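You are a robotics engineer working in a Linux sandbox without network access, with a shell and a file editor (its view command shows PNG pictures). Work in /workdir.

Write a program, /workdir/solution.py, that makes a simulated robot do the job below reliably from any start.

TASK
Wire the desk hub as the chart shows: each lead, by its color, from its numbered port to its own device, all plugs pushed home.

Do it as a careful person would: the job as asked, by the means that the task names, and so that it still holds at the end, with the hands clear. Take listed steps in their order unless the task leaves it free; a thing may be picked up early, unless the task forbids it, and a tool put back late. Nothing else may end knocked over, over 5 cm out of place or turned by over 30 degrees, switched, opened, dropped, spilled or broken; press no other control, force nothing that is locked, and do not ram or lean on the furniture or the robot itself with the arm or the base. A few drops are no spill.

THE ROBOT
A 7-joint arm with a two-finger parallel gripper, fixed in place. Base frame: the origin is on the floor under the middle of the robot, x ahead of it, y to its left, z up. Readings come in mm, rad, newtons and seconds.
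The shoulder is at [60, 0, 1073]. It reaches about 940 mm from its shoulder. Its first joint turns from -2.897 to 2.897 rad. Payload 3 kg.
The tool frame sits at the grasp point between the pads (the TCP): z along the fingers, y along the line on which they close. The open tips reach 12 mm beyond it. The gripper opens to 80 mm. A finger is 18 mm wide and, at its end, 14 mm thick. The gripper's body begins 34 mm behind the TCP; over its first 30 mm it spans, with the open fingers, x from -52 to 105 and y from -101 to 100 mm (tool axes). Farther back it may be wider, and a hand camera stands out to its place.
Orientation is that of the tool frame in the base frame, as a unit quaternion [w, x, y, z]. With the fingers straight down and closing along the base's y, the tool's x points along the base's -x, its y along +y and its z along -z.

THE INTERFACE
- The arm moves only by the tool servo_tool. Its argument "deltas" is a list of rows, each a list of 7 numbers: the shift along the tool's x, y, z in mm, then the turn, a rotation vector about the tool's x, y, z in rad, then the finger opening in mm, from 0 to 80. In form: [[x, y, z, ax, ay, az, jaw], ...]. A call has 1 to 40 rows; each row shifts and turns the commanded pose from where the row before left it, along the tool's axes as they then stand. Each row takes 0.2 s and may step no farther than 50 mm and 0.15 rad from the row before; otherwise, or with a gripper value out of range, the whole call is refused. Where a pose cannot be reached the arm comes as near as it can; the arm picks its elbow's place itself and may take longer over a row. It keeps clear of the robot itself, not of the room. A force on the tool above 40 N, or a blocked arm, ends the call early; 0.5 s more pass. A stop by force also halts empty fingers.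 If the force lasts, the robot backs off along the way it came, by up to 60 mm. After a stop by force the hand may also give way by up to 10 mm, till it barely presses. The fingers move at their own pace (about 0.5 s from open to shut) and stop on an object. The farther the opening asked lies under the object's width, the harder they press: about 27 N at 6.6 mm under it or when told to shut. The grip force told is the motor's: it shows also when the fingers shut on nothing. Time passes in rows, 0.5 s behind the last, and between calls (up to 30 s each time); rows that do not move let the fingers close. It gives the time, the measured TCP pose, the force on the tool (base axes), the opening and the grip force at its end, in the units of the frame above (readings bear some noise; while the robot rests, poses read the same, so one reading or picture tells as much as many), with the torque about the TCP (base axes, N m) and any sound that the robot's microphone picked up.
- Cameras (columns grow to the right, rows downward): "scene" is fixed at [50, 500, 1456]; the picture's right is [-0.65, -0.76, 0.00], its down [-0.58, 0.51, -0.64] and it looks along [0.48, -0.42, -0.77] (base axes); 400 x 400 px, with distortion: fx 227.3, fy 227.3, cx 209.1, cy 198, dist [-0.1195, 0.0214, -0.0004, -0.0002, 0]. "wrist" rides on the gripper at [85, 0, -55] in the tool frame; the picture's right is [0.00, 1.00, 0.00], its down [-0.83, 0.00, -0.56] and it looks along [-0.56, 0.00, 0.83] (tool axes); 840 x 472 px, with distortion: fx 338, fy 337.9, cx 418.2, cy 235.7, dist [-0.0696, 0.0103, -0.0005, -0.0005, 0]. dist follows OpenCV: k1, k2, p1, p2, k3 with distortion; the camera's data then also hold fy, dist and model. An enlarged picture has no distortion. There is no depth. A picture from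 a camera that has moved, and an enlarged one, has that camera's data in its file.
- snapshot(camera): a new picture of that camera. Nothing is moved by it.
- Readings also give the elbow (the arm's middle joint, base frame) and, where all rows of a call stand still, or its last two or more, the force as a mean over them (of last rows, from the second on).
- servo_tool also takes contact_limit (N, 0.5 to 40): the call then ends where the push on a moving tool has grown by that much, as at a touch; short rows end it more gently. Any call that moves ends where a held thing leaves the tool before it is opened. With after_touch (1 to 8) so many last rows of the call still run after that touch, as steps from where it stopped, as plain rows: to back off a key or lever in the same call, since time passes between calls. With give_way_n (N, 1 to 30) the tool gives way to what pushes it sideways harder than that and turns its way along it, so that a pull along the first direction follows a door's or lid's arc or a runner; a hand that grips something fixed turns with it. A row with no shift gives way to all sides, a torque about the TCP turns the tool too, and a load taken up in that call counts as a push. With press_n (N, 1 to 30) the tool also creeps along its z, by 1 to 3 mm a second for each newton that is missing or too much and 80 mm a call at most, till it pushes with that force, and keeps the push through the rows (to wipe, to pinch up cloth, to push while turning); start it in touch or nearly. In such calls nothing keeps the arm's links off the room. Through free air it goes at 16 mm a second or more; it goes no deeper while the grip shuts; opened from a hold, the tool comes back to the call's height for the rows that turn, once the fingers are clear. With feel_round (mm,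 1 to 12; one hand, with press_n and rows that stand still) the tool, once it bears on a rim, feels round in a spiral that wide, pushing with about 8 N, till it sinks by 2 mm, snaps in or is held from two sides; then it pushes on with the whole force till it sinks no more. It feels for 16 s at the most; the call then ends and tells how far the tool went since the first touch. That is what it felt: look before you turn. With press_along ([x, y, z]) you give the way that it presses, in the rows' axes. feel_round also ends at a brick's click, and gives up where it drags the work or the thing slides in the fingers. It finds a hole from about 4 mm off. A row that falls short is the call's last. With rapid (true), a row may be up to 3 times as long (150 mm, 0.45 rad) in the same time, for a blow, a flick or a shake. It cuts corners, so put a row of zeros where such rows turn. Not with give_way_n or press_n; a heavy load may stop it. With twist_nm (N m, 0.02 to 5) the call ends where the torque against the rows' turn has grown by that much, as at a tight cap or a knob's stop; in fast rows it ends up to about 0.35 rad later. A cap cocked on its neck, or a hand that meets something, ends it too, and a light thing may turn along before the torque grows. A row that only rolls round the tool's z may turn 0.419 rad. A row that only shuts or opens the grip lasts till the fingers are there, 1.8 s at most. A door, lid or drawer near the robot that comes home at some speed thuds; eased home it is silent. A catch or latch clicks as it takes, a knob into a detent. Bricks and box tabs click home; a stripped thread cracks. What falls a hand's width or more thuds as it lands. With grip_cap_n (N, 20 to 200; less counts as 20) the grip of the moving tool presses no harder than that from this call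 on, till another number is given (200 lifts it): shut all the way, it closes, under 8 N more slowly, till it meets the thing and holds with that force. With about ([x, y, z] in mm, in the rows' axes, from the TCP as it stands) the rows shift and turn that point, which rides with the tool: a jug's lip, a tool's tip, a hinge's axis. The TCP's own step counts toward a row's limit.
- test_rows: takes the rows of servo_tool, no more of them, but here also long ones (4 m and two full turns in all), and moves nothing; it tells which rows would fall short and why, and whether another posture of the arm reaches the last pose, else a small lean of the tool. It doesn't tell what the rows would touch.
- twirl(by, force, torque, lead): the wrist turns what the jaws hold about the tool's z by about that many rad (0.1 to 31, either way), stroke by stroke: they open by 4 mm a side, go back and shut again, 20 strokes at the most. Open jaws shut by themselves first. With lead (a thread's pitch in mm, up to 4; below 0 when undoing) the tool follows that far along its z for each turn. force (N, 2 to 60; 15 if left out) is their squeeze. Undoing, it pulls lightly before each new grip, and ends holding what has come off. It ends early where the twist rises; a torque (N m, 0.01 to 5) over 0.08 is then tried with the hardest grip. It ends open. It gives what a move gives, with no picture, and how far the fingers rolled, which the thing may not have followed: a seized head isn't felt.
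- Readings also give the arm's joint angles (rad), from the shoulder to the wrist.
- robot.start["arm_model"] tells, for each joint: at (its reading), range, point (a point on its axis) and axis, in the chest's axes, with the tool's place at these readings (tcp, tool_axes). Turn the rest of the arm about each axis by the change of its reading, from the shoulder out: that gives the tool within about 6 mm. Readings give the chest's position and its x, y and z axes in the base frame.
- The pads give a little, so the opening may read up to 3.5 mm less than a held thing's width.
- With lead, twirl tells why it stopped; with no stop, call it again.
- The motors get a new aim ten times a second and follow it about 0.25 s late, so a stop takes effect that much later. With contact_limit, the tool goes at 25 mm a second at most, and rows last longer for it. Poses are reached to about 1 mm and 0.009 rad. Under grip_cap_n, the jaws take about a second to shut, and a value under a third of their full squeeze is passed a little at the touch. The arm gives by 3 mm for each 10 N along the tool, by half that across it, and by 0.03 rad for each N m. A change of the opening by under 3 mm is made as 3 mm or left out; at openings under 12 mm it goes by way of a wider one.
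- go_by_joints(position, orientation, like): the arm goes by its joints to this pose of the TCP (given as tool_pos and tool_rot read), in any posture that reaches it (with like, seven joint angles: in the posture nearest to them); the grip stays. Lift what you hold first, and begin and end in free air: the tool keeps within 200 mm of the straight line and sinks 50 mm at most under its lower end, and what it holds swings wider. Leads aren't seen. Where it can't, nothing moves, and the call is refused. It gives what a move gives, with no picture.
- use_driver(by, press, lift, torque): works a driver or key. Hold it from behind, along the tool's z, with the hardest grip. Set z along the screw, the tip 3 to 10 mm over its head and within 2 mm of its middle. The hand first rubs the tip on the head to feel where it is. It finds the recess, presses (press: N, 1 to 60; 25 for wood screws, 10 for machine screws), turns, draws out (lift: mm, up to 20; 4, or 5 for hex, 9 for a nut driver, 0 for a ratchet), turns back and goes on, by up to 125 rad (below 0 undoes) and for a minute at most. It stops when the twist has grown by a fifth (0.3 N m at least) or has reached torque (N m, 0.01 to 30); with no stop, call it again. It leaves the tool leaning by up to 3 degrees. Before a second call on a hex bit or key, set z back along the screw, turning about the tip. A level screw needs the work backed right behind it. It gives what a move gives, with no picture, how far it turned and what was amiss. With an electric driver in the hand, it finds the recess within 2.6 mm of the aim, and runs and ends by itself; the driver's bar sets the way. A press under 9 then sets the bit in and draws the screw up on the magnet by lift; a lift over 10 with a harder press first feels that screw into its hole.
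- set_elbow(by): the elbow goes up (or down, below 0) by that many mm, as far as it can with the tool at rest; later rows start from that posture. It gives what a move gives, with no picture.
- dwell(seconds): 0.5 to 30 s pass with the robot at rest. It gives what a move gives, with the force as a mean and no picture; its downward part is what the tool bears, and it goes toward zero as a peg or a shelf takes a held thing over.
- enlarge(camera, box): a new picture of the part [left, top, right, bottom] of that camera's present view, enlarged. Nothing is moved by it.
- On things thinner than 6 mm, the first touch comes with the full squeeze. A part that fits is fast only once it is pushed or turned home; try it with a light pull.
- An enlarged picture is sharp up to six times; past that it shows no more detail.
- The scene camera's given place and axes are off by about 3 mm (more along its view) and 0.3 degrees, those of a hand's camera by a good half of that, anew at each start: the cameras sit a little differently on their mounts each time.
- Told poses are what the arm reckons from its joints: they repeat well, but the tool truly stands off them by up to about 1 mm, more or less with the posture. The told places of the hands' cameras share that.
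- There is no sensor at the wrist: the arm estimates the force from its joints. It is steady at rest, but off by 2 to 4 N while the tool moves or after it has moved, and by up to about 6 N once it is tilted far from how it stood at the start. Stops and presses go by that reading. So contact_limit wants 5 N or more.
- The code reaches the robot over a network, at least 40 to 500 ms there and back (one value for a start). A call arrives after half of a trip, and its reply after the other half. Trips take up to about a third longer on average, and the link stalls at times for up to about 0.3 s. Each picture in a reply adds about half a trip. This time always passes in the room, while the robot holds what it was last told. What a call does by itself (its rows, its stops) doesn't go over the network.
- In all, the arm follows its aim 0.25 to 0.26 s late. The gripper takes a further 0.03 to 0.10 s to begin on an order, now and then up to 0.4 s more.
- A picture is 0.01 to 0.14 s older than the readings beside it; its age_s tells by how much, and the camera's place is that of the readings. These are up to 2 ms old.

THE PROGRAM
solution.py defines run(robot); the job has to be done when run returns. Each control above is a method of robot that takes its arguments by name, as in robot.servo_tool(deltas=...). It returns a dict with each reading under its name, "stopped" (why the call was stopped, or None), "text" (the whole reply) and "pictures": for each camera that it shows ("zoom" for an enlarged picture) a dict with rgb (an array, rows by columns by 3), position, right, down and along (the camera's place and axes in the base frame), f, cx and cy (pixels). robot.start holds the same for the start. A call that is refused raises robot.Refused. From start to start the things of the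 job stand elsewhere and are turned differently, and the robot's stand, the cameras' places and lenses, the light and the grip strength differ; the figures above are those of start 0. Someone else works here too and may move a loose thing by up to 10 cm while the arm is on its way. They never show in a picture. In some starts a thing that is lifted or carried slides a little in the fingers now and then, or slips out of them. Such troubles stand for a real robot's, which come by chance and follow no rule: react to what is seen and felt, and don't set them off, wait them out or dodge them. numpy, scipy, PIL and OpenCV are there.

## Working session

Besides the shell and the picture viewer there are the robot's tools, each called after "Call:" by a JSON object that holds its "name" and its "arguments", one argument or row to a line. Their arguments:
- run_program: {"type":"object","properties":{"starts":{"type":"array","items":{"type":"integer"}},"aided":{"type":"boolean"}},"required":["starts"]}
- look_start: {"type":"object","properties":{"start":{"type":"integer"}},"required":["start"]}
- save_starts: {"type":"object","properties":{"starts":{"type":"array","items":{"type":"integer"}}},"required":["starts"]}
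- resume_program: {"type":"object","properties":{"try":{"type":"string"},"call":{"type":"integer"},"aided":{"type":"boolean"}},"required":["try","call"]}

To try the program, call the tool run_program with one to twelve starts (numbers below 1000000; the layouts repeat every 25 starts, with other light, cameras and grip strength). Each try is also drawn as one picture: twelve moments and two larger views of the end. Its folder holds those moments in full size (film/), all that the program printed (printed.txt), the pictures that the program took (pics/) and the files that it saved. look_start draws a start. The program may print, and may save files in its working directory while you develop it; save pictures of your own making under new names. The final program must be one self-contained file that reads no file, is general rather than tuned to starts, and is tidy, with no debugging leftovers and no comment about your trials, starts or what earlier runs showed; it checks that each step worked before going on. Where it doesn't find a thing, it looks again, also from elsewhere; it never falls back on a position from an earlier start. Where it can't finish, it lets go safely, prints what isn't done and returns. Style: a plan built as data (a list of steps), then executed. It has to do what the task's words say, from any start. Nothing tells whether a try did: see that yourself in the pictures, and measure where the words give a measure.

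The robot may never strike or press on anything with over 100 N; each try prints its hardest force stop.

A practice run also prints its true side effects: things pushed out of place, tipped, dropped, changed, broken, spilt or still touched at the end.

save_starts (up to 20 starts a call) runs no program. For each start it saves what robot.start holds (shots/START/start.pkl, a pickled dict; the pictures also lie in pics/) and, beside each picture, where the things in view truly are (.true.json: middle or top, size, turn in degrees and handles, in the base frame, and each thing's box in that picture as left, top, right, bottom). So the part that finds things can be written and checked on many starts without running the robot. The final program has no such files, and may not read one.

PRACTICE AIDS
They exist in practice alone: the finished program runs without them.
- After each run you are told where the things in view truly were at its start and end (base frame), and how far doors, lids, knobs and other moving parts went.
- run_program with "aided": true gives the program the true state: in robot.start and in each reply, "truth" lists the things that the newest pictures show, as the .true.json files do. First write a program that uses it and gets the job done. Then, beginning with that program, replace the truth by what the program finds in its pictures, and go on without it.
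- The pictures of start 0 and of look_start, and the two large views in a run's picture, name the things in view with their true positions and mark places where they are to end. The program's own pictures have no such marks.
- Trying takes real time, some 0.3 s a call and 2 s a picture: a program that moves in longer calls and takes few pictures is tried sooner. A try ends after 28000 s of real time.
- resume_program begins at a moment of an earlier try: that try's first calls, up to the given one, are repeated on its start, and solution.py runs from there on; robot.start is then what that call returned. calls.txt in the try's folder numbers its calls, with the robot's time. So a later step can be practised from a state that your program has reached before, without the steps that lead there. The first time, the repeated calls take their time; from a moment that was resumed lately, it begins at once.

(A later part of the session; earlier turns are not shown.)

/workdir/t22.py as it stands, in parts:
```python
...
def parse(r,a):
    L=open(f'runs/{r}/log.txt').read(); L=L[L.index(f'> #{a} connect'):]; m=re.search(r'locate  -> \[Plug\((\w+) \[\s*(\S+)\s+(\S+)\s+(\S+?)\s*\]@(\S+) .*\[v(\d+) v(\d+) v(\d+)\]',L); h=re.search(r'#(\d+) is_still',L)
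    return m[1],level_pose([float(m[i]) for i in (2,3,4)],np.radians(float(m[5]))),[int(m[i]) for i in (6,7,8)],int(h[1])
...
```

```bash
cd /workdir && cat build.sh && ./build.sh final && wc solution.py && cp -r src src_042 && python3 -c "import ast,sys;ast.parse(open('solution.py').read())" && sed -n 1,400p solution.py
```

```text
#!/bin/bash
# build.sh [final]
cd /workdir; cat src/a_base.py src/b_rig.py src/b2_fit.py src/c_chart.py src/d_leads.py src/d2_hand.py src/d3_map.py src/e_arm.py src/f_grip.py src/g_job.py > solution.py
[ "$1" = final ] || python3 hooks.py
python3 -c "import ast;ast.parse(open('solution.py').read())" && wc -l solution.py
1756 solution.py
 1756 10757 87416 solution.py
"""Wire the desk hub as its chart shows, with the hand camera and a two-finger gripper."""
import re
from collections import Counter, defaultdict
from copy import copy
from dataclasses import dataclass, replace
from functools import cache
from itertools import islice, permutations, product

import cv2
import numpy as np
from scipy import ndimage
from scipy.optimize import least_squares, linear_sum_assignment
from scipy.spatial.distance import cdist
from scipy.spatial.transform import Rotation

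UP = np.array([0.0, 0.0, 1.0])
SHOULDER = np.array([60.0, 0.0, 1073.0])
WRIST_BACK, WRIST_ASIDE = 207.0, 88.0  # The wrist's centre, behind the TCP and off the tool's axis.
UPPER_ARM, FOREARM = 326.6, 392.8
MOST_WRIST_BEND = 0.33  # How far the tool can point outward from the forearm's line.
LEAST_STRETCH, MOST_STRETCH = 270.0, 692.0  # Its usable distance from the shoulder.
MOST_AZIMUTH = 1.88  # Farther to the left stands the robot's camera mast.
# Azimuth, radius, height and tilt of the hand on its way from behind that mast over its top.
WAY_OVER_MAST = [(2.4, 450, 1120, 10), (2.85, 450, 1150, 15), (2.85, 350, 1760, 110), (1.7, 350, 1760, 110),
                 (1.3, 450, 1450, 60), (1.3, 400, 1063, 10)]
DESK_Z = 740.0  # Usual desk height; refined from the sockets.

# The hub and its devices stand in a row with their faces in one plane. Rig axes, in mm:
# x into the faces, y to the left, z up from the desk, the origin under the hub's face.
SOCKET_Z = 36.0
HUB_HALF_WIDTH, HUB_HEIGHT, DEVICE_HALF_WIDTH = 110.0, 72.0, 35.0
DIGIT_ROW_X = 14.0
WORK_LOW, WORK_HIGH = (-350.0, -381.0), (0.0, 520.0)  # Corners of the part of the desk that is searched.

BODY_LENGTH, PLUG_HEIGHT, RELIEF_LENGTH, CORD_LENGTH = 29.5, 11.0, 14.0, 370.0
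LEG_LENGTH = 212.0  # From a loose plug's front to the bend in the middle of its cord.
PLUG_WIDTHS = {"wide": 17.0, "small": 14.0}
MAP_CELL, MAP_HEIGHTS = 1.5, np.array([2.0, 5, 8, 11, 14, 18, 22, 26, 30, 34, 38])
CORD_STEP = 5.0

# The chart leans back behind the hub. Its lines run from a row of device tiles, in the order
# in which the devices stand, down to a dark bar with the port numbers.
CHART_LEAN = np.radians(14)
CHART_BAR = (126.0, 147.0, 24.0)  # Half width, height of its middle, half height.
CHART_PORT_ENDS, CHART_DEVICE_ENDS = (42.0, 179.0), (67.3, 247.0)  # Pitch and height of the line ends.

HUES = dict(zip(("red", "orange", "yellow", "green", "blue"), np.radians([2.5, 22.5, 46.5, 128, -138])))
SATURATIONS = dict(zip(HUES, (0.6, 0.6, 0.6, 0.42, 0.52)))
COLORS = [*HUES, "white"]

FINGER_THICKNESS = 14.0
PAD_GIVE = 1.0  # The opening reads so much less than a held plug's width.
CARRY_Z = 88.0  # The TCP's height while it carries a plug over the other cords.
HIGH_Z = 190.0  # Its height where the trailing cord would sweep other plugs along.
ASIDE_Z = 30.0  # Its height while it sets a plug aside.
OVER_CORDS = 4.5  # So much higher the fingertips stay to take a plug beside a cord that lies on the desk.
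TUG = 9.0  # The most, in newtons, that a cord is pulled.
CORD_OPENING = 16.0
MOVE_COSTS = (1.5, 4, 8)  # What setting a plug aside has to gain, in each round of planning.
TILTS = (4, 9, 14, 20, 25, 29)  # Of the fingers on a plug, in degrees.

CAMERA_PLACE = np.array([85.0, 0.0, -55.0])  # In tool axes.
MOUNT_SPREAD = np.array([1.5, 1.5, 2.5, 0.003, 0.003, 0.003])  # Doubt about the camera's seat, in its axes.
HAND_BOX = [300, 260, 540, 440]  # The part of the wrist picture that shows a held plug.
EDGE_BLOOM = 0.4  # A held plug's edges show so much too high.
FINGER_BAND = 0.24  # Tangent of the angle below the wrist camera's axis where the fingertips begin.


@dataclass(frozen=True)
class Socket:
    name: str
    y: float
    size: tuple  # Width and height of the dark opening.
    box_height: float
    end: str  # Which plug of a lead it takes.
    tip: float  # Length of that plug's metal tip.

    @property
    def centre(self):
        return np.array([0.0, self.y, SOCKET_Z])

    @property
    def plug_width(self):
        return PLUG_WIDTHS[self.end]


PORTS = [Socket(f"port {n}", 119.0 - 34 * n, (12.6, 5.0), HUB_HEIGHT, "wide", 9.0) for n in range(1, 7)]
DEVICES = [
    Socket("DRIVE", 341.0, (9.4, 3.8), 105.0, "small", 6.5),
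    Socket("CARDS", 253.0, (9.4, 3.8), 70.0, "small", 6.5),
    Socket("LIGHT", 165.0, (6.4, 6.4), 82.0, "small", 10.0),
    Socket("MIC", -165.0, (9.4, 3.8), 77.0, "small", 6.5),
    Socket("VIDEO", -253.0, (9.4, 3.8), 70.0, "small", 6.5),
    Socket("FAN", -341.0, (6.4, 6.4), 125.0, "small", 10.0),
]
SOCKETS = PORTS + DEVICES
BOXES = [(0.0, HUB_HALF_WIDTH, HUB_HEIGHT)] + [(d.y, DEVICE_HALF_WIDTH, d.box_height) for d in DEVICES]


# ---------------------------------------------------------------- geometry


def turn_about(axis, angle):
    return Rotation.from_rotvec(np.eye(3)[axis] * angle).as_matrix()


def wrap(angle):
    return (angle + np.pi) % (2 * np.pi) - np.pi


def heading(vectors):
    return np.arctan2(vectors[..., 1], vectors[..., 0])


def unit(yaws):
    return np.stack([np.cos(yaws), np.sin(yaws)], -1)


def grid(*axes):
    return np.stack(np.meshgrid(*axes, indexing="ij"), -1)


@dataclass(frozen=True)
class Pose:
    p: np.ndarray
    R: np.ndarray

    def __matmul__(self, other):
        return Pose(self.p + self.R @ other.p, self.R @ other.R)

    def inverse(self):
        return Pose(-self.R.T @ self.p, self.R.T)

    def apply(self, points):
        return np.asarray(points, float) @ self.R.T + self.p

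    def shifted(self, x=0.0, y=0.0, z=0.0):
        return Pose(self.p + [x, y, z], self.R)

    @property
    def yaw(self):
        return np.arctan2(-self.R[0, 1], self.R[1, 1])


def level_pose(p, yaw=0.0):
    return Pose(np.array(p, float), turn_about(2, yaw))


def small_pose(values):
    return Pose(np.array(values[:3], float), Rotation.from_rotvec(values[3:6]).as_matrix())


STILL = level_pose([0, 0, 0])


def hand_pose(p, yaw=0.0, tilt=0.0):
    """Fingers down and leaning toward the heading yaw by tilt degrees, the camera behind them."""
    return Pose(np.array(p, float), turn_about(2, yaw) @ turn_about(1, np.pi - np.radians(tilt)))


def hand_round_base(azimuth, radius, height, tilt):
    return hand_pose([SHOULDER[0] + radius * np.cos(azimuth), radius * np.sin(azimuth), height], azimuth, tilt)


class View:
    """A picture with its camera."""

    def __init__(self, picture):
        self.rgb = np.asarray(picture["rgb"], np.float32)
        axes = np.array([picture["right"], picture["down"], picture["along"]], float).T
        self.pose = Pose(np.array(picture["position"], float), Rotation.from_matrix(axes).as_matrix())
        self.focal = np.array([picture["f"], picture.get("fy", picture["f"])], float)
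        self.centre = np.array([picture["cx"], picture["cy"]], float)
        self.dist = np.array(picture.get("dist", np.zeros(5)), float)

    def project(self, points):
        """Pixels of points; those behind the camera or far off its axis land outside the picture."""
        q = (np.asarray(points, float) - self.pose.p) @ self.pose.R
        depth = np.maximum(q[..., 2], 1e-3)
        x, y = np.clip(q[..., 0] / depth, -9, 9), np.clip(q[..., 1] / depth, -9, 9)
        k1, k2, p1, p2, k3 = self.dist
        r2 = x * x + y * y
        gain = 1 + r2 * (k1 + r2 * (k2 + r2 * k3))
        u = x * gain + 2 * p1 * x * y + p2 * (r2 + 2 * x * x)
        v = y * gain + p1 * (r2 + 2 * y * y) + 2 * p2 * x * y
        pixels = np.stack([u, v], -1) * self.focal + self.centre
        return np.where((r2 < 4)[..., None], pixels, -1e3)

    def rays(self, pixels):
        flat = (np.asarray(pixels, float).reshape(-1, 1, 2) - self.centre) / self.focal
        ideal = cv2.undistortPoints(flat, np.eye(3), self.dist)[:, 0]
        return (np.c_[ideal, np.ones(len(ideal))] @ self.pose.R.T).reshape(np.shape(pixels)[:-1] + (3,))

    def inside(self, pixels):
        rows, cols = self.rgb.shape[:2]
        return ((pixels >= 0) & (pixels <= [cols - 1, rows - 1])).all(-1)

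    def clear(self, pixels):
        """Which pixels lie in the picture and short of the band that the fingers reach into."""
        return self.inside(pixels) & (pixels[..., 1] < self.centre[1] + FINGER_BAND * self.focal[1])

    def moved(self, frame=None, mount=None):
        """The same picture in another frame, or with its camera corrected in its own axes."""
        view = copy(self)
        view.pose = (frame or STILL).inverse() @ self.pose @ (mount or STILL)
        return view

    def sample(self, points, image=None):
        return sample(self.rgb if image is None else image, self.project(points))

    def log_gray(self, blur=0.6):
        return np.log(cv2.GaussianBlur(self.rgb.mean(2), (0, 0), blur) + 6)


def sample(image, pixels, method=cv2.INTER_LINEAR):
    """Values of an image at an array of sub-pixel places; zero outside it."""
    flat = pixels.reshape(-1, 2).astype(np.float32)
    count, cols = len(flat), 4096
    padded = np.zeros((-(-count // cols) * cols, 2), np.float32)
    padded[:count] = flat
    values = cv2.remap(image, padded.reshape(-1, cols, 2), None, method)
    return values.reshape(-1, *image.shape[2:])[:count].reshape(pixels.shape[:-1] + image.shape[2:])


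# ---------------------------------------------------------------- finding the hub


def spot_hub(view):
    """Rough rig pose from the row of six bright digits on the hub's top, and its contrast."""
    cell = 2.5
    span = np.arange(-1000, 1000, cell)
    points = grid(span + SHOULDER[0], span, [DESK_Z + HUB_HEIGHT])[:, :, 0]
    pixels = view.project(points)
    seen = view.inside(pixels) & (np.linalg.norm(points - view.pose.p, axis=-1) < 750)
    seen = ndimage.binary_erosion(seen, iterations=3)
    bright = cv2.GaussianBlur(sample(view.log_gray(), pixels), (0, 0), 4 / cell)
    peaks = np.argwhere(seen & (bright == ndimage.maximum_filter(bright, 3)))
    yaws = np.radians(np.arange(0, 180, 1.5))
    steps = np.arange(-1, 12) * 17 / cell
    along = np.stack([-np.sin(yaws), np.cos(yaws)], -1)
    best = (0.0, None)
    for sign in (1, -1):
        teeth = peaks[:, None, None] + sign * along[:, None] * steps[:, None]
        values = sample(bright, teeth[..., ::-1])
        score = (values[..., 1::2] - np.maximum(values[..., 0:-1:2], values[..., 2::2])).min(-1)
        score[sample(seen.astype(np.float32), teeth[..., ::-1]).min(-1) < 0.99] = 0
        i, j = np.unravel_index(score.argmax(), score.shape)
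        if score[i, j] > best[0]:
            middle = teeth[i, j, 6] * cell + span[0]
            yaw = yaws[j] + np.pi * (middle @ [np.cos(yaws[j]), np.sin(yaws[j])] < 0)
            row = level_pose([middle[0] + SHOULDER[0], middle[1], DESK_Z], yaw)
            best = (score[i, j], row @ level_pose([-DIGIT_ROW_X, 0, 0]))
    return best


def search_rig(views):
    """The shift and turn of the rig frame that puts the most sockets on dark spots, and how dark."""
    inner = grid([0], [-0.25, 0, 0.25], [0]).reshape(-1, 3)
    ring = np.array([[0, -1, 0], [0, 1, 0], [0, 0, -1], [0, 0, 1]], float)
    shifts = grid(np.arange(-10, 10.1), np.arange(-12, 12.1), [0]).reshape(-1, 3)
    yaws = np.radians(np.arange(-5, 5.01, 0.15))
    scores = np.zeros((len(yaws), len(shifts)))
    grays = [view.log_gray(1.0) for view in views]
    for socket in SOCKETS:
        centre, size = socket.centre, np.array([0, *socket.size])
        nearest = np.argmin([np.linalg.norm(view.pose.p - centre) for view in views])
        probes = centre + np.vstack([inner * size, ring * (size / 2 + 4)])
        turned = np.array([level_pose([0, 0, 0], yaw).apply(probes) for yaw in yaws])
        values = views[nearest].sample(turned[:, None] + shifts[:, None], grays[nearest])
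        scores += np.clip(values[..., 3:].min(-1) - values[..., :3].mean(-1), 0, 0.4) / len(SOCKETS)
    i, j = np.unravel_index(scores.argmax(), scores.shape)
    return level_pose(shifts[j], yaws[i]), scores[i, j]


def sight_socket(view, socket, reach=5.0):
    """Where on its face a socket's middle shows, or None where no dark opening is near its place."""
    cell, size = 0.25, np.array(socket.size)
    axes = [np.arange(-round(half / cell), round(half / cell) + 1) * cell for half in size / 2 + 3 + reach]
    points = socket.centre + grid([0], *axes)[0]
    pad = round(reach / cell)
    offsets = np.abs(grid(axes[0][pad:-pad], axes[1][pad:-pad]))
    template = 1 / (1 + np.exp(-2 * (offsets - size / 2).max(-1)))
    match = cv2.matchTemplate(view.sample(points, view.log_gray()), template.astype(np.float32), cv2.TM_CCOEFF_NORMED)
    if match.max() < 0.6:
        return None
    middle = np.array(ndimage.center_of_mass(np.maximum(match - match.max() + 0.03, 0))) * cell - reach
    return socket.centre + [0, *middle] if np.abs(middle).max() < reach - 0.5 else None


def fit_rig(views, rig, mount):
    """Refine the rig's pose and the camera's seat on the hand from sockets seen in base-frame views."""
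    sightings = []
    for view, socket in product(views, SOCKETS):
        local = view.moved(rig, mount)
        corners = socket.centre + grid([0], [-15, 15], [-11, 11])
        if local.clear(local.project(corners)).all() and abs(local.pose.p[1] - socket.y) < -1.1 * local.pose.p[0]:
            middle = sight_socket(local, socket)
            if middle is not None:
                sightings.append((view, socket, local.project(middle)))

    def poses(values):
        return rig @ level_pose(values[:3], values[3]), small_pose(values[4:])

    def residuals(values):
        frame, seat = poses(values)
        misses = [view.moved(frame, seat).project(socket.centre) - pixel for view, socket, pixel in sightings]
        priors = np.r_[frame.p[2] - DESK_Z, values[4:] / MOUNT_SPREAD]
        return np.r_[np.ravel(misses) / 0.5, priors]

    fit = least_squares(residuals, np.zeros(10), x_scale=[1, 1, 1, 0.003, *MOUNT_SPREAD], loss="soft_l1", f_scale=2)
    return *poses(fit.x), {socket for _, socket, _ in sightings}


# ---------------------------------------------------------------- colors and the chart


def hue_and_saturation(rgb):
    a, b = rgb[..., 0] - (rgb[..., 1] + rgb[..., 2]) / 2, (rgb[..., 1] - rgb[..., 2]) * np.sqrt(0.75)
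    return np.arctan2(b, a), np.hypot(a, b) / (rgb.max(-1) + 0.15)


def chart_points(across, heights):
    points = grid([0.0], across, heights)[0]
    points[..., 0] = (points[..., 2] - CHART_BAR[1]) * np.tan(CHART_LEAN)
    return points


def locate_chart(view):
    """The chart's pose, from the dark bar that carries its port numbers, and that bar's contrast."""
    half_width, middle, half_height = CHART_BAR
    across, up = np.linspace(-1, 1, 7), np.linspace(-0.6, 0.6, 3)

    def outline(margin):
        long_sides = chart_points(across * (half_width - 10), middle + np.array([-1, 1]) * (half_height + margin))
        short_sides = chart_points(np.array([-1, 1]) * (half_width + margin), middle + up * half_height)
        return np.vstack([long_sides.reshape(-1, 3), short_sides.reshape(-1, 3)])

    gray, best = view.log_gray(), (0.0, None)
    places = grid(np.arange(80, 240, 4.0), np.arange(-140, 140, 2.0), [0]).reshape(-1, 1, 3)
    for yaw in np.radians(np.arange(-12, 12.1, 1.5)):
        inner, outer = (view.sample(places + outline(m) @ turn_about(2, yaw).T, gray) for m in (-3, 3))
        scores = np.clip(outer - inner, -0.2, 1.0).mean(-1)
        if scores.max() > best[0]:
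            best = (scores.max(), level_pose(places[scores.argmax(), 0], yaw))
    return best


def read_line_ends(view, pitch, height):
    """The color of each of the six lines where they run upright, left to right; None if unclear."""
    tints = []
    for across in (2.5 - np.arange(6)) * pitch:
        paper = view.sample(chart_points(across + np.array([-18, -15, 15, 18]), [height])[:, 0])
        strip = view.sample(chart_points(across + np.arange(-7.0, 8), height + np.arange(-2.0, 3))).mean(1)
        strip = ndimage.uniform_filter1d(strip, 3, axis=0) / np.median(paper, 0)
        hue, saturation = hue_and_saturation(strip)
        tints.append((hue[saturation.argmax()], saturation.max()))
    hue, saturation = np.array(tints).T
    strength = np.clip(saturation / np.median(saturation), 0, 1)
    costs = np.array([strength if name == "white" else np.maximum(1 - strength, np.abs(wrap(hue - HUES[name])) / 0.5)
                      for name in COLORS]).clip(0, 1).T
    lines, colors = linear_sum_assignment(costs)
    return [COLORS[i] for i in colors] if costs[lines, colors].max() < 0.75 else None


def read_chart(view):
    """The port and the device of each lead's color; None if the chart can't be read in this view."""
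    contrast, sheet = locate_chart(view)
    if contrast < 0.3:
        return None
    ports, devices = (read_line_ends(view.moved(sheet), *ends) for ends in (CHART_PORT_ENDS, CHART_DEVICE_ENDS))
    if not ports or not devices:
        return None
    return {color: (PORTS[ports.index(color)], DEVICES[devices.index(color)]) for color in COLORS}


# ---------------------------------------------------------------- finding plugs


@dataclass(frozen=True)
class Plug:
    """Plug axes: x toward its tip, z up, the origin in the middle of its body's front."""
    color: str
    pose: Pose
    width: float
    misfit: float

    @property
    def dip(self):
        """By what angle a kink in its cord makes it lie nose down; zero where that is too little to be sure."""
        angle = -np.arcsin(self.pose.R[2, 0])
        return angle if angle > np.radians(5) else 0.0


def middle_of(plug_pose):
    return plug_pose.apply([-BODY_LENGTH / 2, 0, 0])


def pose_about(middle, yaw):
    """The pose of a level plug with its middle at this point."""
    return level_pose(middle, yaw) @ level_pose([BODY_LENGTH / 2, 0, 0])
```

```bash
cd /workdir && sed -n 400,850p solution.py
```

```text
    return level_pose(middle, yaw) @ level_pose([BODY_LENGTH / 2, 0, 0])


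class LeadView:
    """How much each pixel of a rig-frame view shows each lead's color, and where that can be told."""

    def __init__(self, view, seated=()):
        self.view = view
        rows, cols = view.rgb.shape[:2]
        pixels = grid(np.arange(0.0, rows, 4), np.arange(0.0, cols, 4))[..., ::-1] + 1.5
        rays = view.rays(pixels)
        on_desk = (view.pose.p - rays * view.pose.p[2] / np.minimum(rays[..., 2:], -1e-3))[..., :2]
        desk = view.clear(pixels) & ((on_desk > WORK_LOW) & (on_desk < WORK_HIGH)).all(-1)
        self.known = cv2.resize(np.float32(desk), (cols, rows))
        for socket in seated:
            blank_out(self.known, view, level_pose(socket.centre), plug_parts(socket.plug_width, 1.5)[:2])

        def shrunk(image):
            return cv2.resize(image, desk.shape[::-1], interpolation=cv2.INTER_AREA)

        self.desk_color = np.median(shrunk(view.rgb)[desk], 0)
        rgb = cv2.GaussianBlur(view.rgb, (0, 0), 0.7) / self.desk_color
        self.masks = color_masks(rgb)
        colored, gray = sum(self.masks.values()), np.float32(rgb.mean(-1))
        bare = desk & ~ndimage.binary_dilation(shrunk(colored) > 0.1, iterations=2)
        filled = shrunk(gray)[tuple(ndimage.distance_transform_edt(~bare, return_indices=True)[1])]
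        kernel = 2 * round(5 * view.focal[0] / view.pose.p[2]) + 5
        level = cv2.resize(np.float32(cv2.medianBlur(np.uint8((100 * filled).clip(1, 255)), kernel)), (cols, rows))
        self.masks["white"] = ((100 * gray / level - 1.15) / 0.3).clip(0, 1) * (1 - colored)
        self.any_lead = colored + self.masks["white"]

    def evidence(self, color):
        """Per pixel: the color's mask, and the weight it has where no other lead or thing is in the way."""
        mask = self.masks[color]
        return np.dstack([mask, self.known * (1 - 2 * (self.any_lead - mask)).clip(0, 1), self.known])


def color_masks(rgb):
    hue, saturation = hue_and_saturation(rgb)
    nearest = np.argmin([np.abs(wrap(hue - HUES[name])) for name in HUES], 0)
    return {name: np.float32(nearest == i) * np.float32(2 * saturation / SATURATIONS[name] - 0.5).clip(0, 1)
            for i, name in enumerate(HUES)}


def color_maps(looks, color, points):
    """How much all views, and the views on average, show the color at these points; half where it is hidden."""
    mask, weight, known = np.moveaxis([look.view.sample(points, look.evidence(color)) for look in looks], -1, 0)
    in_sight = known.sum(0) > 1.5
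    hull = (1 - weight * (1 - mask)).min(0) * (0.5 + 0.5 * weight.max(0))
    return hull * in_sight, ((weight * mask).sum(0) + 0.05) / (weight.sum(0) + 0.1) * in_sight


def plug_scores(top, cord, cells, yaws):
    """How well two maps of a color, at the height of plugs and of cords, show a plug at each cell and heading."""
    spins = np.array([turn_about(2, yaw)[:2, :2].T for yaw in yaws])

    def share(image, xs, ys):
        probes = grid(np.array(xs) + BODY_LENGTH / 2, ys).reshape(-1, 2)
        return sample(image, (cells[:, None, None] + probes @ spins)[..., ::-1]).mean(-1)

    body, behind = np.linspace(-BODY_LENGTH + 2, -2, 6), -BODY_LENGTH - np.array([5, 9, 13, 17, 21])
    freer, fuller = np.sort([share(top, body, [y]) for y in (-12, 12)], 0)
    return (share(top, body, [-5, 0, 5]) - 0.55 * freer - 0.2 * fuller - 0.5 * share(top, [3, 5], [-6.5, 6.5])
            - 0.5 * share(top, behind[:2], [-7, 7]) + 0.5 * share(cord, behind, [0])
            - 0.3 * share(cord, [14, 18, 22], [0]) + 0.05 * np.cos(yaws))


def guess_plugs(looks, color, low, high):
    """Level poses between two corners on the desk where the color has a plug's shape, each with its score."""
    points = grid(*(np.arange(a - 50.0, b + 50.0) for a, b in zip(low, high)), [PLUG_HEIGHT / 2])[:, :, 0]
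    top = color_maps(looks, color, points + 4.5 * UP)[0]
    cord = cv2.dilate(color_maps(looks, color, points + UP)[1], np.ones((3, 3)))
    guesses, yaws = [], np.radians(np.arange(0, 360, 5))
    for _ in range(3):
        cells = np.argwhere((cv2.blur(top, (9, 9)) > 0.55)[50:-50, 50:-50]) + 50
        cells = cells[cells.sum(1) % 2 == 0][:3000]
        scores = plug_scores(top, cord, cells, yaws) if len(cells) else np.zeros((1, 1))
        if scores.max() < 0.8:
            break
        cell, turn = np.unravel_index(scores.argmax(), scores.shape)
        middle = points[tuple(cells[cell])]
        guesses.append((scores.max(), pose_about(middle, yaws[turn])))
        top[(np.abs((points - middle) @ turn_about(2, yaws[turn])) < [20, 9.5, 1]).all(-1)] = 0
    return guesses


def bevelled_box(xs, half_width, half_height, bevel=0.9):
    corners = grid(xs, [-half_width, half_width], [-half_height, half_height]).reshape(-1, 3)
    inward = -np.sign(corners - corners.mean(0)) * bevel
    return np.vstack([corners + inward * (1 - axis) for axis in np.eye(3)])


def plug_parts(width, margin=0.0):
    """The corners of a plug's body, strain relief and tip."""
    parts = ((-BODY_LENGTH, 0, width / 2, PLUG_HEIGHT / 2), (-BODY_LENGTH - RELIEF_LENGTH, 2 - BODY_LENGTH, 3.8, 3.8),
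             (-2, 10, 6.2, 2.4))
    return [bevelled_box([rear - margin, front + margin], y + margin, z + margin) for rear, front, y, z in parts]


def blank_out(image, view, pose, parts):
    for part in parts:
        corners = view.project(pose.apply(part))
        if corners.min() > -500:
            cv2.fillConvexPoly(image, cv2.convexHull(np.int32(corners.round())), 0)


def coverage(view, points, pixels, softness=0.7):
    """How much the outline of a convex solid covers these pixels."""
    corners = view.project(points)
    corners = corners[cv2.convexHull(np.float32(corners), returnPoints=False)[:, 0]]
    normals = (np.roll(corners, -1, 0) - corners) @ [[0, -1], [1, 0]]
    normals /= np.linalg.norm(normals, axis=1, keepdims=True) + 1e-9
    outside = (pixels @ normals.T - (corners * normals).sum(1)).max(1)
    return 1 / (1 + np.exp(np.clip(outside / softness, -30, 30)))


def color_patches(looks, color, pose, margin, neighbours=()):
    """Per view, the pixels round a plug at this pose that no other lead or plug hides, with the color's mask there."""
    patches, around = [], pose.apply(bevelled_box([-BODY_LENGTH - margin, 6], 13.5, 8))
    for look in looks:
        corners = look.view.project(around)
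        if look.view.inside(corners).any() and corners.min() > -500:
            pixels = grid(*(np.arange(a, b, 1.5) for a, b in zip(corners.min(0), corners.max(0)))).reshape(-1, 2)
            mask, weight, _ = sample(look.evidence(color), pixels).T
            keep = (weight > 0.5) & (coverage(look.view, around, pixels) > 0.5)
            for other, part in product(neighbours, plug_parts(PLUG_WIDTHS["wide"], 2.5)[:2]):
                keep &= coverage(look.view, other.apply(part), pixels) < 0.5
            patches.append((look.view, pixels[keep], mask[keep]))
    return patches


def outline_misses(patches, color, pose, width):
    """Per pixel, how much more of the color shows than a plug explains. Of white, only the top is sure to show."""
    body, relief, tip = plug_parts(width)
    sure, maybe = (body[body[:, 2] > 0], [body, relief, tip]) if color == "white" else (body, [body, relief])
    misses = [np.zeros(0)]
    for view, pixels, mask in patches:
        most = np.max([coverage(view, pose.apply(part), pixels) for part in maybe], 0)
        misses.append(mask - np.clip(mask, coverage(view, pose.apply(sure), pixels), most))
    return np.concatenate(misses)


def fit_plug(looks, color, guess, neighbours, widths):
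    """The plug, of one of these widths, whose outline agrees best with the color in all views."""
    patches, usual, spread = color_patches(looks, color, guess, 6, neighbours), np.mean(widths) - 0.6, 0.4 + np.ptp(widths)

    def residuals(values):
        misses = outline_misses(patches, color, guess @ small_pose(values), values[6])
        return np.r_[misses, values[2:5] / [1.2, 0.06, 0.2], (values[6] - usual) / spread]

    fit = least_squares(residuals, [0] * 6 + [usual], x_scale=[1, 1, 1, 0.1, 0.1, 0.05, 1], ftol=1e-3, max_nfev=15)
    return Plug(color, guess @ small_pose(fit.x), fit.x[6] + 0.6, np.mean(fit.fun ** 2))


def find_plugs(looks, color, widths, low=WORK_LOW, high=WORK_HIGH):
    """The loose plugs of a color, the surest first."""
    guesses, plugs = guess_plugs(looks, color, low, high), []
    for score, pose in guesses:
        neighbours = [other for _, other in guesses[:2] if other is not pose and apart(other, pose)[0] < 60]
        plug = fit_plug(looks, color, pose, neighbours, widths)
        if plug.misfit > 0.015:
            about_face = fit_plug(looks, color, pose_about(middle_of(pose), pose.yaw + np.pi), neighbours, widths)
            plug = about_face if about_face.misfit < 0.75 * plug.misfit else plug
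        plugs.append((score, plug))
    plugs = [(score - 5 * plug.misfit, plug) for score, plug in plugs if 9 < plug.width < 21 and plug.pose.p[2] < 20]
    return [plug for score, plug in sorted(plugs, key=lambda entry: -entry[0]) if score > 0.75]


def stand_out(look, color, socket):
    """How far a plug stands out of its socket, counting its skew as well; None if it isn't in it."""
    patches = color_patches([look], color, level_pose(socket.centre), 16)
    options = list(product(np.arange(-2, 12, 0.5), (0, -4, 4, -8, 8, -12, 12, -17, 17)))
    poses = [level_pose(socket.centre - [gap, 0, 0], np.radians(skew)) for gap, skew in options]
    misses = [np.sum(outline_misses(patches, color, pose, socket.plug_width - 0.6) ** 2) for pose in poses]
    gap, skew = options[np.argmin(misses)]
    shown = sum(np.sum(mask ** 2) for _, _, mask in patches)
    return gap + 0.4 * abs(skew) if min(misses) < 0.22 * shown else None


def fit_held_plug(view, color, socket, expected):
    """The pose of the plug between the fingers, from its edges in a close-up; None where they don't show."""
    rgb = cv2.GaussianBlur(view.rgb, (0, 0), 1.6) + 20
    hue, saturation = hue_and_saturation(rgb / np.median(rgb, (0, 1)))
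    bright = np.log(rgb.min(-1))
    tinted = np.cos(2 * wrap(hue - HUES[color]).clip(-1, 1)) * saturation if color in HUES else bright / 2
    tinted = (tinted / 0.13 - 0.3).clip(0, 1) if color in HUES else tinted
    tinted_or_glaring = np.maximum(tinted, view.rgb.max(-1) > 235)
    off_socket = np.ones_like(bright)
    round_socket = grid([0], [-12, 12], [-socket.size[1] / 2 - 2.2, 12]).reshape(-1, 3)
    blank_out(off_socket, view, level_pose(socket.centre), [round_socket])

    def edge(axis, side):
        step = np.tanh(np.linalg.norm(np.gradient(np.log(rgb), axis=axis), axis=-1) / 0.05)
        falls = [-side * np.gradient(cv2.GaussianBlur(np.float32(image), (0, 0), 4), axis=axis)
                 for image in (tinted_or_glaring, tinted, bright)]
        return step * np.maximum((10 * falls[0]).clip(0.08, 1), (8 * np.maximum(*falls[1:])).clip(0, 0.35))

    half, rear, top = socket.plug_width / 2, 1.5 - BODY_LENGTH, PLUG_HEIGHT / 2
    edges = [(edge(0, 1) * (0.3 + 0.7 * off_socket), grid([-1.3], np.linspace(2.5 - half, half - 2.5, 5), [top])),
             (edge(0, -1), grid([rear], [2 - half, 3.5 - half, half - 3.5, half - 2], [-top]))]
    for side in (-1, 1):
        edges.append((edge(1, side), np.array([[rear, side * half, z] for z in (-3, -1, 1, 3)]
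                                              + [[x, side * (half - 0.4), top - 1.3] for x in (-3, -6)])))
    best, steps = np.zeros(4), np.array([1.5, 0.35, 0.35, np.radians(1)])
    for reach in ((8, 6, 22, 15), (4, 4, 4, 4), (4, 4, 4, 4)):
        *shifts, pitches = (middle + step * np.arange(-n, n + 1) for middle, step, n in zip(best, steps, reach))
        shifts = grid(*shifts).reshape(-1, 3)
        strengths = np.array([[view.sample(expected.apply(shifts[:, None] + points.reshape(-1, 3) @ turn_about(1, pitch).T),
                                           slope).mean(-1) for slope, points in edges] for pitch in pitches])
        scores = np.sqrt(strengths).mean(1) - 0.006 * np.linalg.norm(shifts, axis=1) - 0.3 * np.abs(pitches)[:, None]
        i, j = np.unravel_index(scores.argmax(), scores.shape)
        best, steps = np.r_[shifts[j], pitches[i]], steps / 3
    return expected @ Pose(best[:3] - [0, 0, EDGE_BLOOM], turn_about(1, best[3])) if strengths[i, :, j].min() > 0.02 else None


# ---------------------------------------------------------------- mapping the cords


def desk_round(place, reach):
    """The corners of the searched part of the desk within reach of a place."""
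    return np.maximum(place[:2] - reach, WORK_LOW), np.minimum(place[:2] + reach, WORK_HIGH)


def cord_start(plug_pose):
    return plug_pose.apply([-BODY_LENGTH - RELIEF_LENGTH, 0, 0])[:2]


class DeskMap:
    """What lies on or over the desk round a lead that is to be taken; its plug, if known, is left out.

    The lead's other plug has the pose fellow, if that is known.
    """

    def __init__(self, looks, color, plug, fellow, low=WORK_LOW, high=WORK_HIGH):
        self.plug, self.fellow, self.low = plug, fellow, np.array(low)
        points = grid(*(np.arange(a, b, MAP_CELL) for a, b in zip(low, high)), MAP_HEIGHTS)
        own = COLORS.index(color)
        votes = np.zeros((len(COLORS) + 3, *points.shape[:-1]), np.uint8)  # Unseen, bare, the plug, then each color.
        for look in looks:
            off_plug = np.ones_like(look.known)
            if plug:
                blank_out(off_plug, look.view, plug.pose, plug_parts(plug.width, 2.0))
            masks = [cv2.dilate(look.masks[name], np.ones((3, 3))) for name in COLORS]
            layers = [np.zeros_like(off_plug), off_plug * (np.max(masks, 0) < 0.5), (1 - off_plug) / 2]
            layers += [mask * off_plug if name in (color, "white") else mask for name, mask in zip(COLORS, masks)]
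            labels = np.uint8(np.where(look.known > 0.5, np.argmax(layers, 0), 0))
            labels = sample(labels, look.view.project(points), cv2.INTER_NEAREST)
            votes += labels == np.arange(len(votes)).reshape(-1, 1, 1, 1)
        empty, colored = votes[1] + votes[2] * (MAP_HEIGHTS > PLUG_HEIGHT), votes[3:]
        taken = (colored >= 2) & (4 * empty <= colored.sum(0))
        if plug:
            x, y, z = np.moveaxis(plug.pose.inverse().apply(points), -1, 0)
            taken &= ~((x < 1) & (x > -BODY_LENGTH - 1) & (np.abs(y) < plug.width / 2 + 1) & (z < PLUG_HEIGHT / 2 + 1))
        self.places = points[:, :, 0, :2]
        self.own, self.foreign = taken[own], np.delete(taken, own, 0).any(0)
        in_sight = sum(look.view.sample(points[:, :, 0], look.known) > 0.5 for look in looks) >= 2
        at_fellow = np.linalg.norm(self.places - middle_of(fellow)[:2], axis=-1) < 20 if fellow else False
        things = ndimage.binary_opening(self.foreign.any(-1) | self.own.any(-1) & at_fellow, np.ones((2, 2)))
        self._room = np.float32(ndimage.distance_transform_edt(np.pad(in_sight & ~things, 1))[1:-1, 1:-1] * MAP_CELL)

    def _at(self, image, places):
        return sample(np.float32(image), ((places - self.low) / MAP_CELL)[..., ::-1])

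    def _tops(self, taken):
        return np.c_[self.places[taken.any(-1)], (taken[taken.any(-1)] * MAP_HEIGHTS).max(-1)]

    def room(self, places):
        """How far these places are from the other leads and plugs, and from what can't be seen."""
        return self._at(self._room, places)

    def span(self, places):
        """How far these places are from where the cord leaves the lead's other plug."""
        return np.linalg.norm(places - (cord_start(self.fellow) if self.fellow else places), axis=-1)

    def round_plug(self):
        """The tops of all that is near the plug, but for the cord right behind it, and of its bulky parts alone."""
        x, y = np.moveaxis((self.places - self.plug.pose.p[:2]) @ turn_about(2, self.plug.pose.yaw)[:2, :2], -1, 0)
        own = self.own.copy()
        own[(x < -BODY_LENGTH) & (x > -75) & (np.abs(y) < 1 - x / 8), :5] = False
        taken = (own | self.foreign) & (np.hypot(x, y) < 100)[..., None]
        bulky = ndimage.binary_opening(taken[..., 1:3].all(-1), np.ones((4, 4)))
        return self._tops(taken), self._tops(taken & bulky[..., None])

    def round_cord(self, stretch):
        """The tops of all that is near a stretch of the lead's cord, but for that stretch and its blur above it."""
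        near = np.abs(self.places - stretch.mean(0)).max(-1) < 60
        own = self.own & near[..., None]
        own[near] &= cdist(self.places[near], stretch).min(1)[:, None] > 7 + 0.9 * MAP_HEIGHTS
        return self._tops(own | self.foreign & near[..., None])

    def lies_flat(self, places):
        return self._at(cv2.blur(np.float32(self.own[..., :2].any(-1)), (3, 3)), places) > 0.6

    def trace(self, plug_pose):
        """The course of the lead's cord, a place each CORD_STEP, from one of its plugs on as far as it shows."""
        layers = ((self.own[..., :2], 1.0), (self.own, 0.75), (self.foreign, 0.4))
        shown = np.max([weight * cv2.GaussianBlur(np.float32(taken.any(-1)), (0, 0), 1.3) for taken, weight in layers], 0)
        turns = np.radians([-22, -12, -5, 0, 5, 12, 22])
        paths, yaws = cord_start(plug_pose)[None, None], np.array([plug_pose.yaw + np.pi])
        scores, best = np.zeros(1), (0.0, paths[0])
        for _ in range(round(CORD_LENGTH / CORD_STEP)):
            yaws = yaws[:, None] + turns
            places = paths[:, -1, None] + CORD_STEP * unit(yaws)
            fresh = (np.linalg.norm(places[:, :, None] - paths[:, None, :-3], axis=-1) > 6).all(-1)
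            scores = (scores[:, None] + fresh * self._at(shown, places) - 0.42 - 2 * turns ** 2).ravel()
            places, yaws, order = places.reshape(-1, 2), yaws.ravel(), np.argsort(-scores)
            firsts = np.unique(np.c_[places / 2, yaws / 0.15].round()[order], axis=0, return_index=True)[1]
            keep = order[np.sort(firsts)[:250]]
            paths = np.concatenate([paths[keep // len(turns)], places[keep, None]], 1)
            scores, yaws = scores[keep], yaws[keep]
            best = max(best, (scores[0], paths[0]), key=lambda entry: entry[0])
        return best[1]

    def trace_back(self):
        """The likely pose of a hidden plug and the course of its cord, from the lead's other plug."""
        cord = self.trace(self.fellow)
        yaw = heading(cord[-1] - cord[-5]) if len(cord) > 4 else self.fellow.yaw + np.pi
        hidden = CORD_STEP * np.arange(1, CORD_LENGTH / CORD_STEP + 2 - len(cord))
        cord = np.vstack([cord, cord[-1] + hidden[:, None] * unit(yaw)])[::-1]
        return level_pose([*cord[0] + (BODY_LENGTH + RELIEF_LENGTH) * unit(yaw), 0], yaw), cord


# ---------------------------------------------------------------- the arm


def between(a, b, share):
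    spin = Rotation.from_matrix(b.R @ a.R.T).as_rotvec()
    return Pose(a.p + share * (b.p - a.p), Rotation.from_rotvec(share * spin).as_matrix() @ a.R)


def apart(a, b):
    """Distance and angle between two poses."""
    return np.linalg.norm(a.p - b.p), Rotation.from_matrix(a.R @ b.R.T).magnitude()


class Arm:
    """Absolute moves and pictures, in a frame of choice, on top of the robot's relative rows."""

    def __init__(self, robot):
        self.robot = robot
        self.reading = robot.start
        self.frame, self.mount = STILL, STILL
        self.jaw = float(np.clip(robot.start["width"], 0, 80))
        self.sounds = Counter()
        self._aim = self._measured()  # Estimate of the commanded pose, in the base frame.

    def _measured(self):
        w, x, y, z = self.reading["tool_rot"]
        return Pose(np.array(self.reading["tool_pos"], float), Rotation.from_quat([x, y, z, w]).as_matrix())

    @property
    def pose(self):
        return self.frame.inverse() @ self._measured()

    @property
    def aim(self):
        return self.frame.inverse() @ self._aim

    @property
    def force(self):
        return self.frame.R.T @ np.array(self.reading["force"], float)

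    @property
    def width(self):
        return self.reading["width"]

    def _shoulder_from_wrist(self, pose):
        """How far the shoulder would be behind the wrist along the tool's axis, and off that axis."""
        *across, along = (self.frame @ pose).inverse().apply(SHOULDER)
        return -along - WRIST_BACK, np.hypot(*across) - WRIST_ASIDE

    def stretch(self, pose):
        return np.hypot(*self._shoulder_from_wrist(pose))

    def reaches(self, pose, spare=0.0):
        """Whether the arm gets to a pose with its elbow up, clear of the mast and of its wrist's stops."""
        hand, stretch = self.frame @ pose, self.stretch(pose)
        if not LEAST_STRETCH < stretch < MOST_STRETCH - spare:
            return False
        behind, aside = self._shoulder_from_wrist(pose)
        forearm = np.arccos((FOREARM ** 2 + stretch ** 2 - UPPER_ARM ** 2) / (2 * FOREARM * stretch))
        azimuth = heading(hand.apply([0, 0, -WRIST_BACK]) - SHOULDER)
        return (forearm - np.arctan2(aside, behind) < MOST_WRIST_BEND and azimuth < MOST_AZIMUTH
                and -2.6 < wrap(azimuth - hand.yaw) < 1.9)

    def _take(self, reading):
        self.reading = reading
        self.sounds.update(re.findall("snap|pop", str(reading.get("heard"))))
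        if reading["stopped"]:
            self._aim = self._measured()
        return not reading["stopped"]

    def push(self, *poses, step=30.0, **options):
        """Command a path once, in rows of at most step mm; False if it was stopped."""
        rows = []
        for pose in poses:
            start, goal = self._aim, self.frame @ pose
            distance, angle = apart(start, goal)
            count = int(max(distance / step, angle / 0.1)) + 1
            for i in range(count):
                row = between(start, goal, i / count).inverse() @ between(start, goal, (i + 1) / count)
                rows.append([*row.p, *Rotation.from_matrix(row.R).as_rotvec(), self.jaw])
            self._aim = goal
        rows = np.array(rows).tolist()
        return all(self._take(self.robot.servo_tool(deltas=rows[i:i + 40], **options)) for i in range(0, len(rows), 40))

    def move(self, *poses, within=3.0, **options):
        """Follow a free path; True if the tool ends within so many mm of its last pose."""
        for path in (poses, poses[-1:], poses[-1:]):
            if not self.push(*path, **options):
                return False
            distance, angle = apart(self.pose, poses[-1])
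            self._aim = between(self._aim, self._measured(), 1.0 if distance > 1.6 or angle > 0.02 else 0.4)
            if distance <= within and angle <= 0.03:
                return True
        return False

    def hop(self, hand):
        """Go by the joints to a base-frame pose, with the elbow up if that can be; False if there is no way."""
        azimuth = heading(hand.p - SHOULDER)
        like = [azimuth, 0.3, 0.0, 2.2, 0.0, 0.7, np.clip(wrap(azimuth - hand.yaw + 0.75) - 0.75, -3.5, 2.0)]
        x, y, z, w = Rotation.from_matrix(hand.R).as_quat()
        for posture in ({"like": like}, {}):
            try:
                self._take(self.robot.go_by_joints(position=hand.p.tolist(), orientation=[w, x, y, z], **posture))
            except self.robot.Refused:
                continue
            self._aim = self._measured()
            return True
        return False

    def travel(self, pose):
        """Go through free air, in hops short enough to stay near the straight line; True if it got there."""
        start, goal = self._measured(), self.frame @ pose
        distance, angle = apart(start, goal)
        count = int(max(distance / 240, angle / 1.0)) + 1
        for i in range(count):
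            hand = between(start, goal, (i + 1) / count)
            if not self.hop(hand):
                self.move(self.frame.inverse() @ hand)
        return apart(self.pose, pose)[0] < 5

    def leave_mast(self):
        """An arm that starts far to the left may have its forearm behind the mast, and must then go over it."""
        if heading(self._measured().p - SHOULDER) > 1.75 and not self.hop(hand_round_base(1.6, 430, 1070, 10)):
            for waypoint in WAY_OVER_MAST:
                self.hop(hand_round_base(*waypoint))

    def feel_round(self, force):
        """Press toward the faces and feel for a hole."""
        along = (self.aim.R.T @ [1, 0, 0]).tolist()
```

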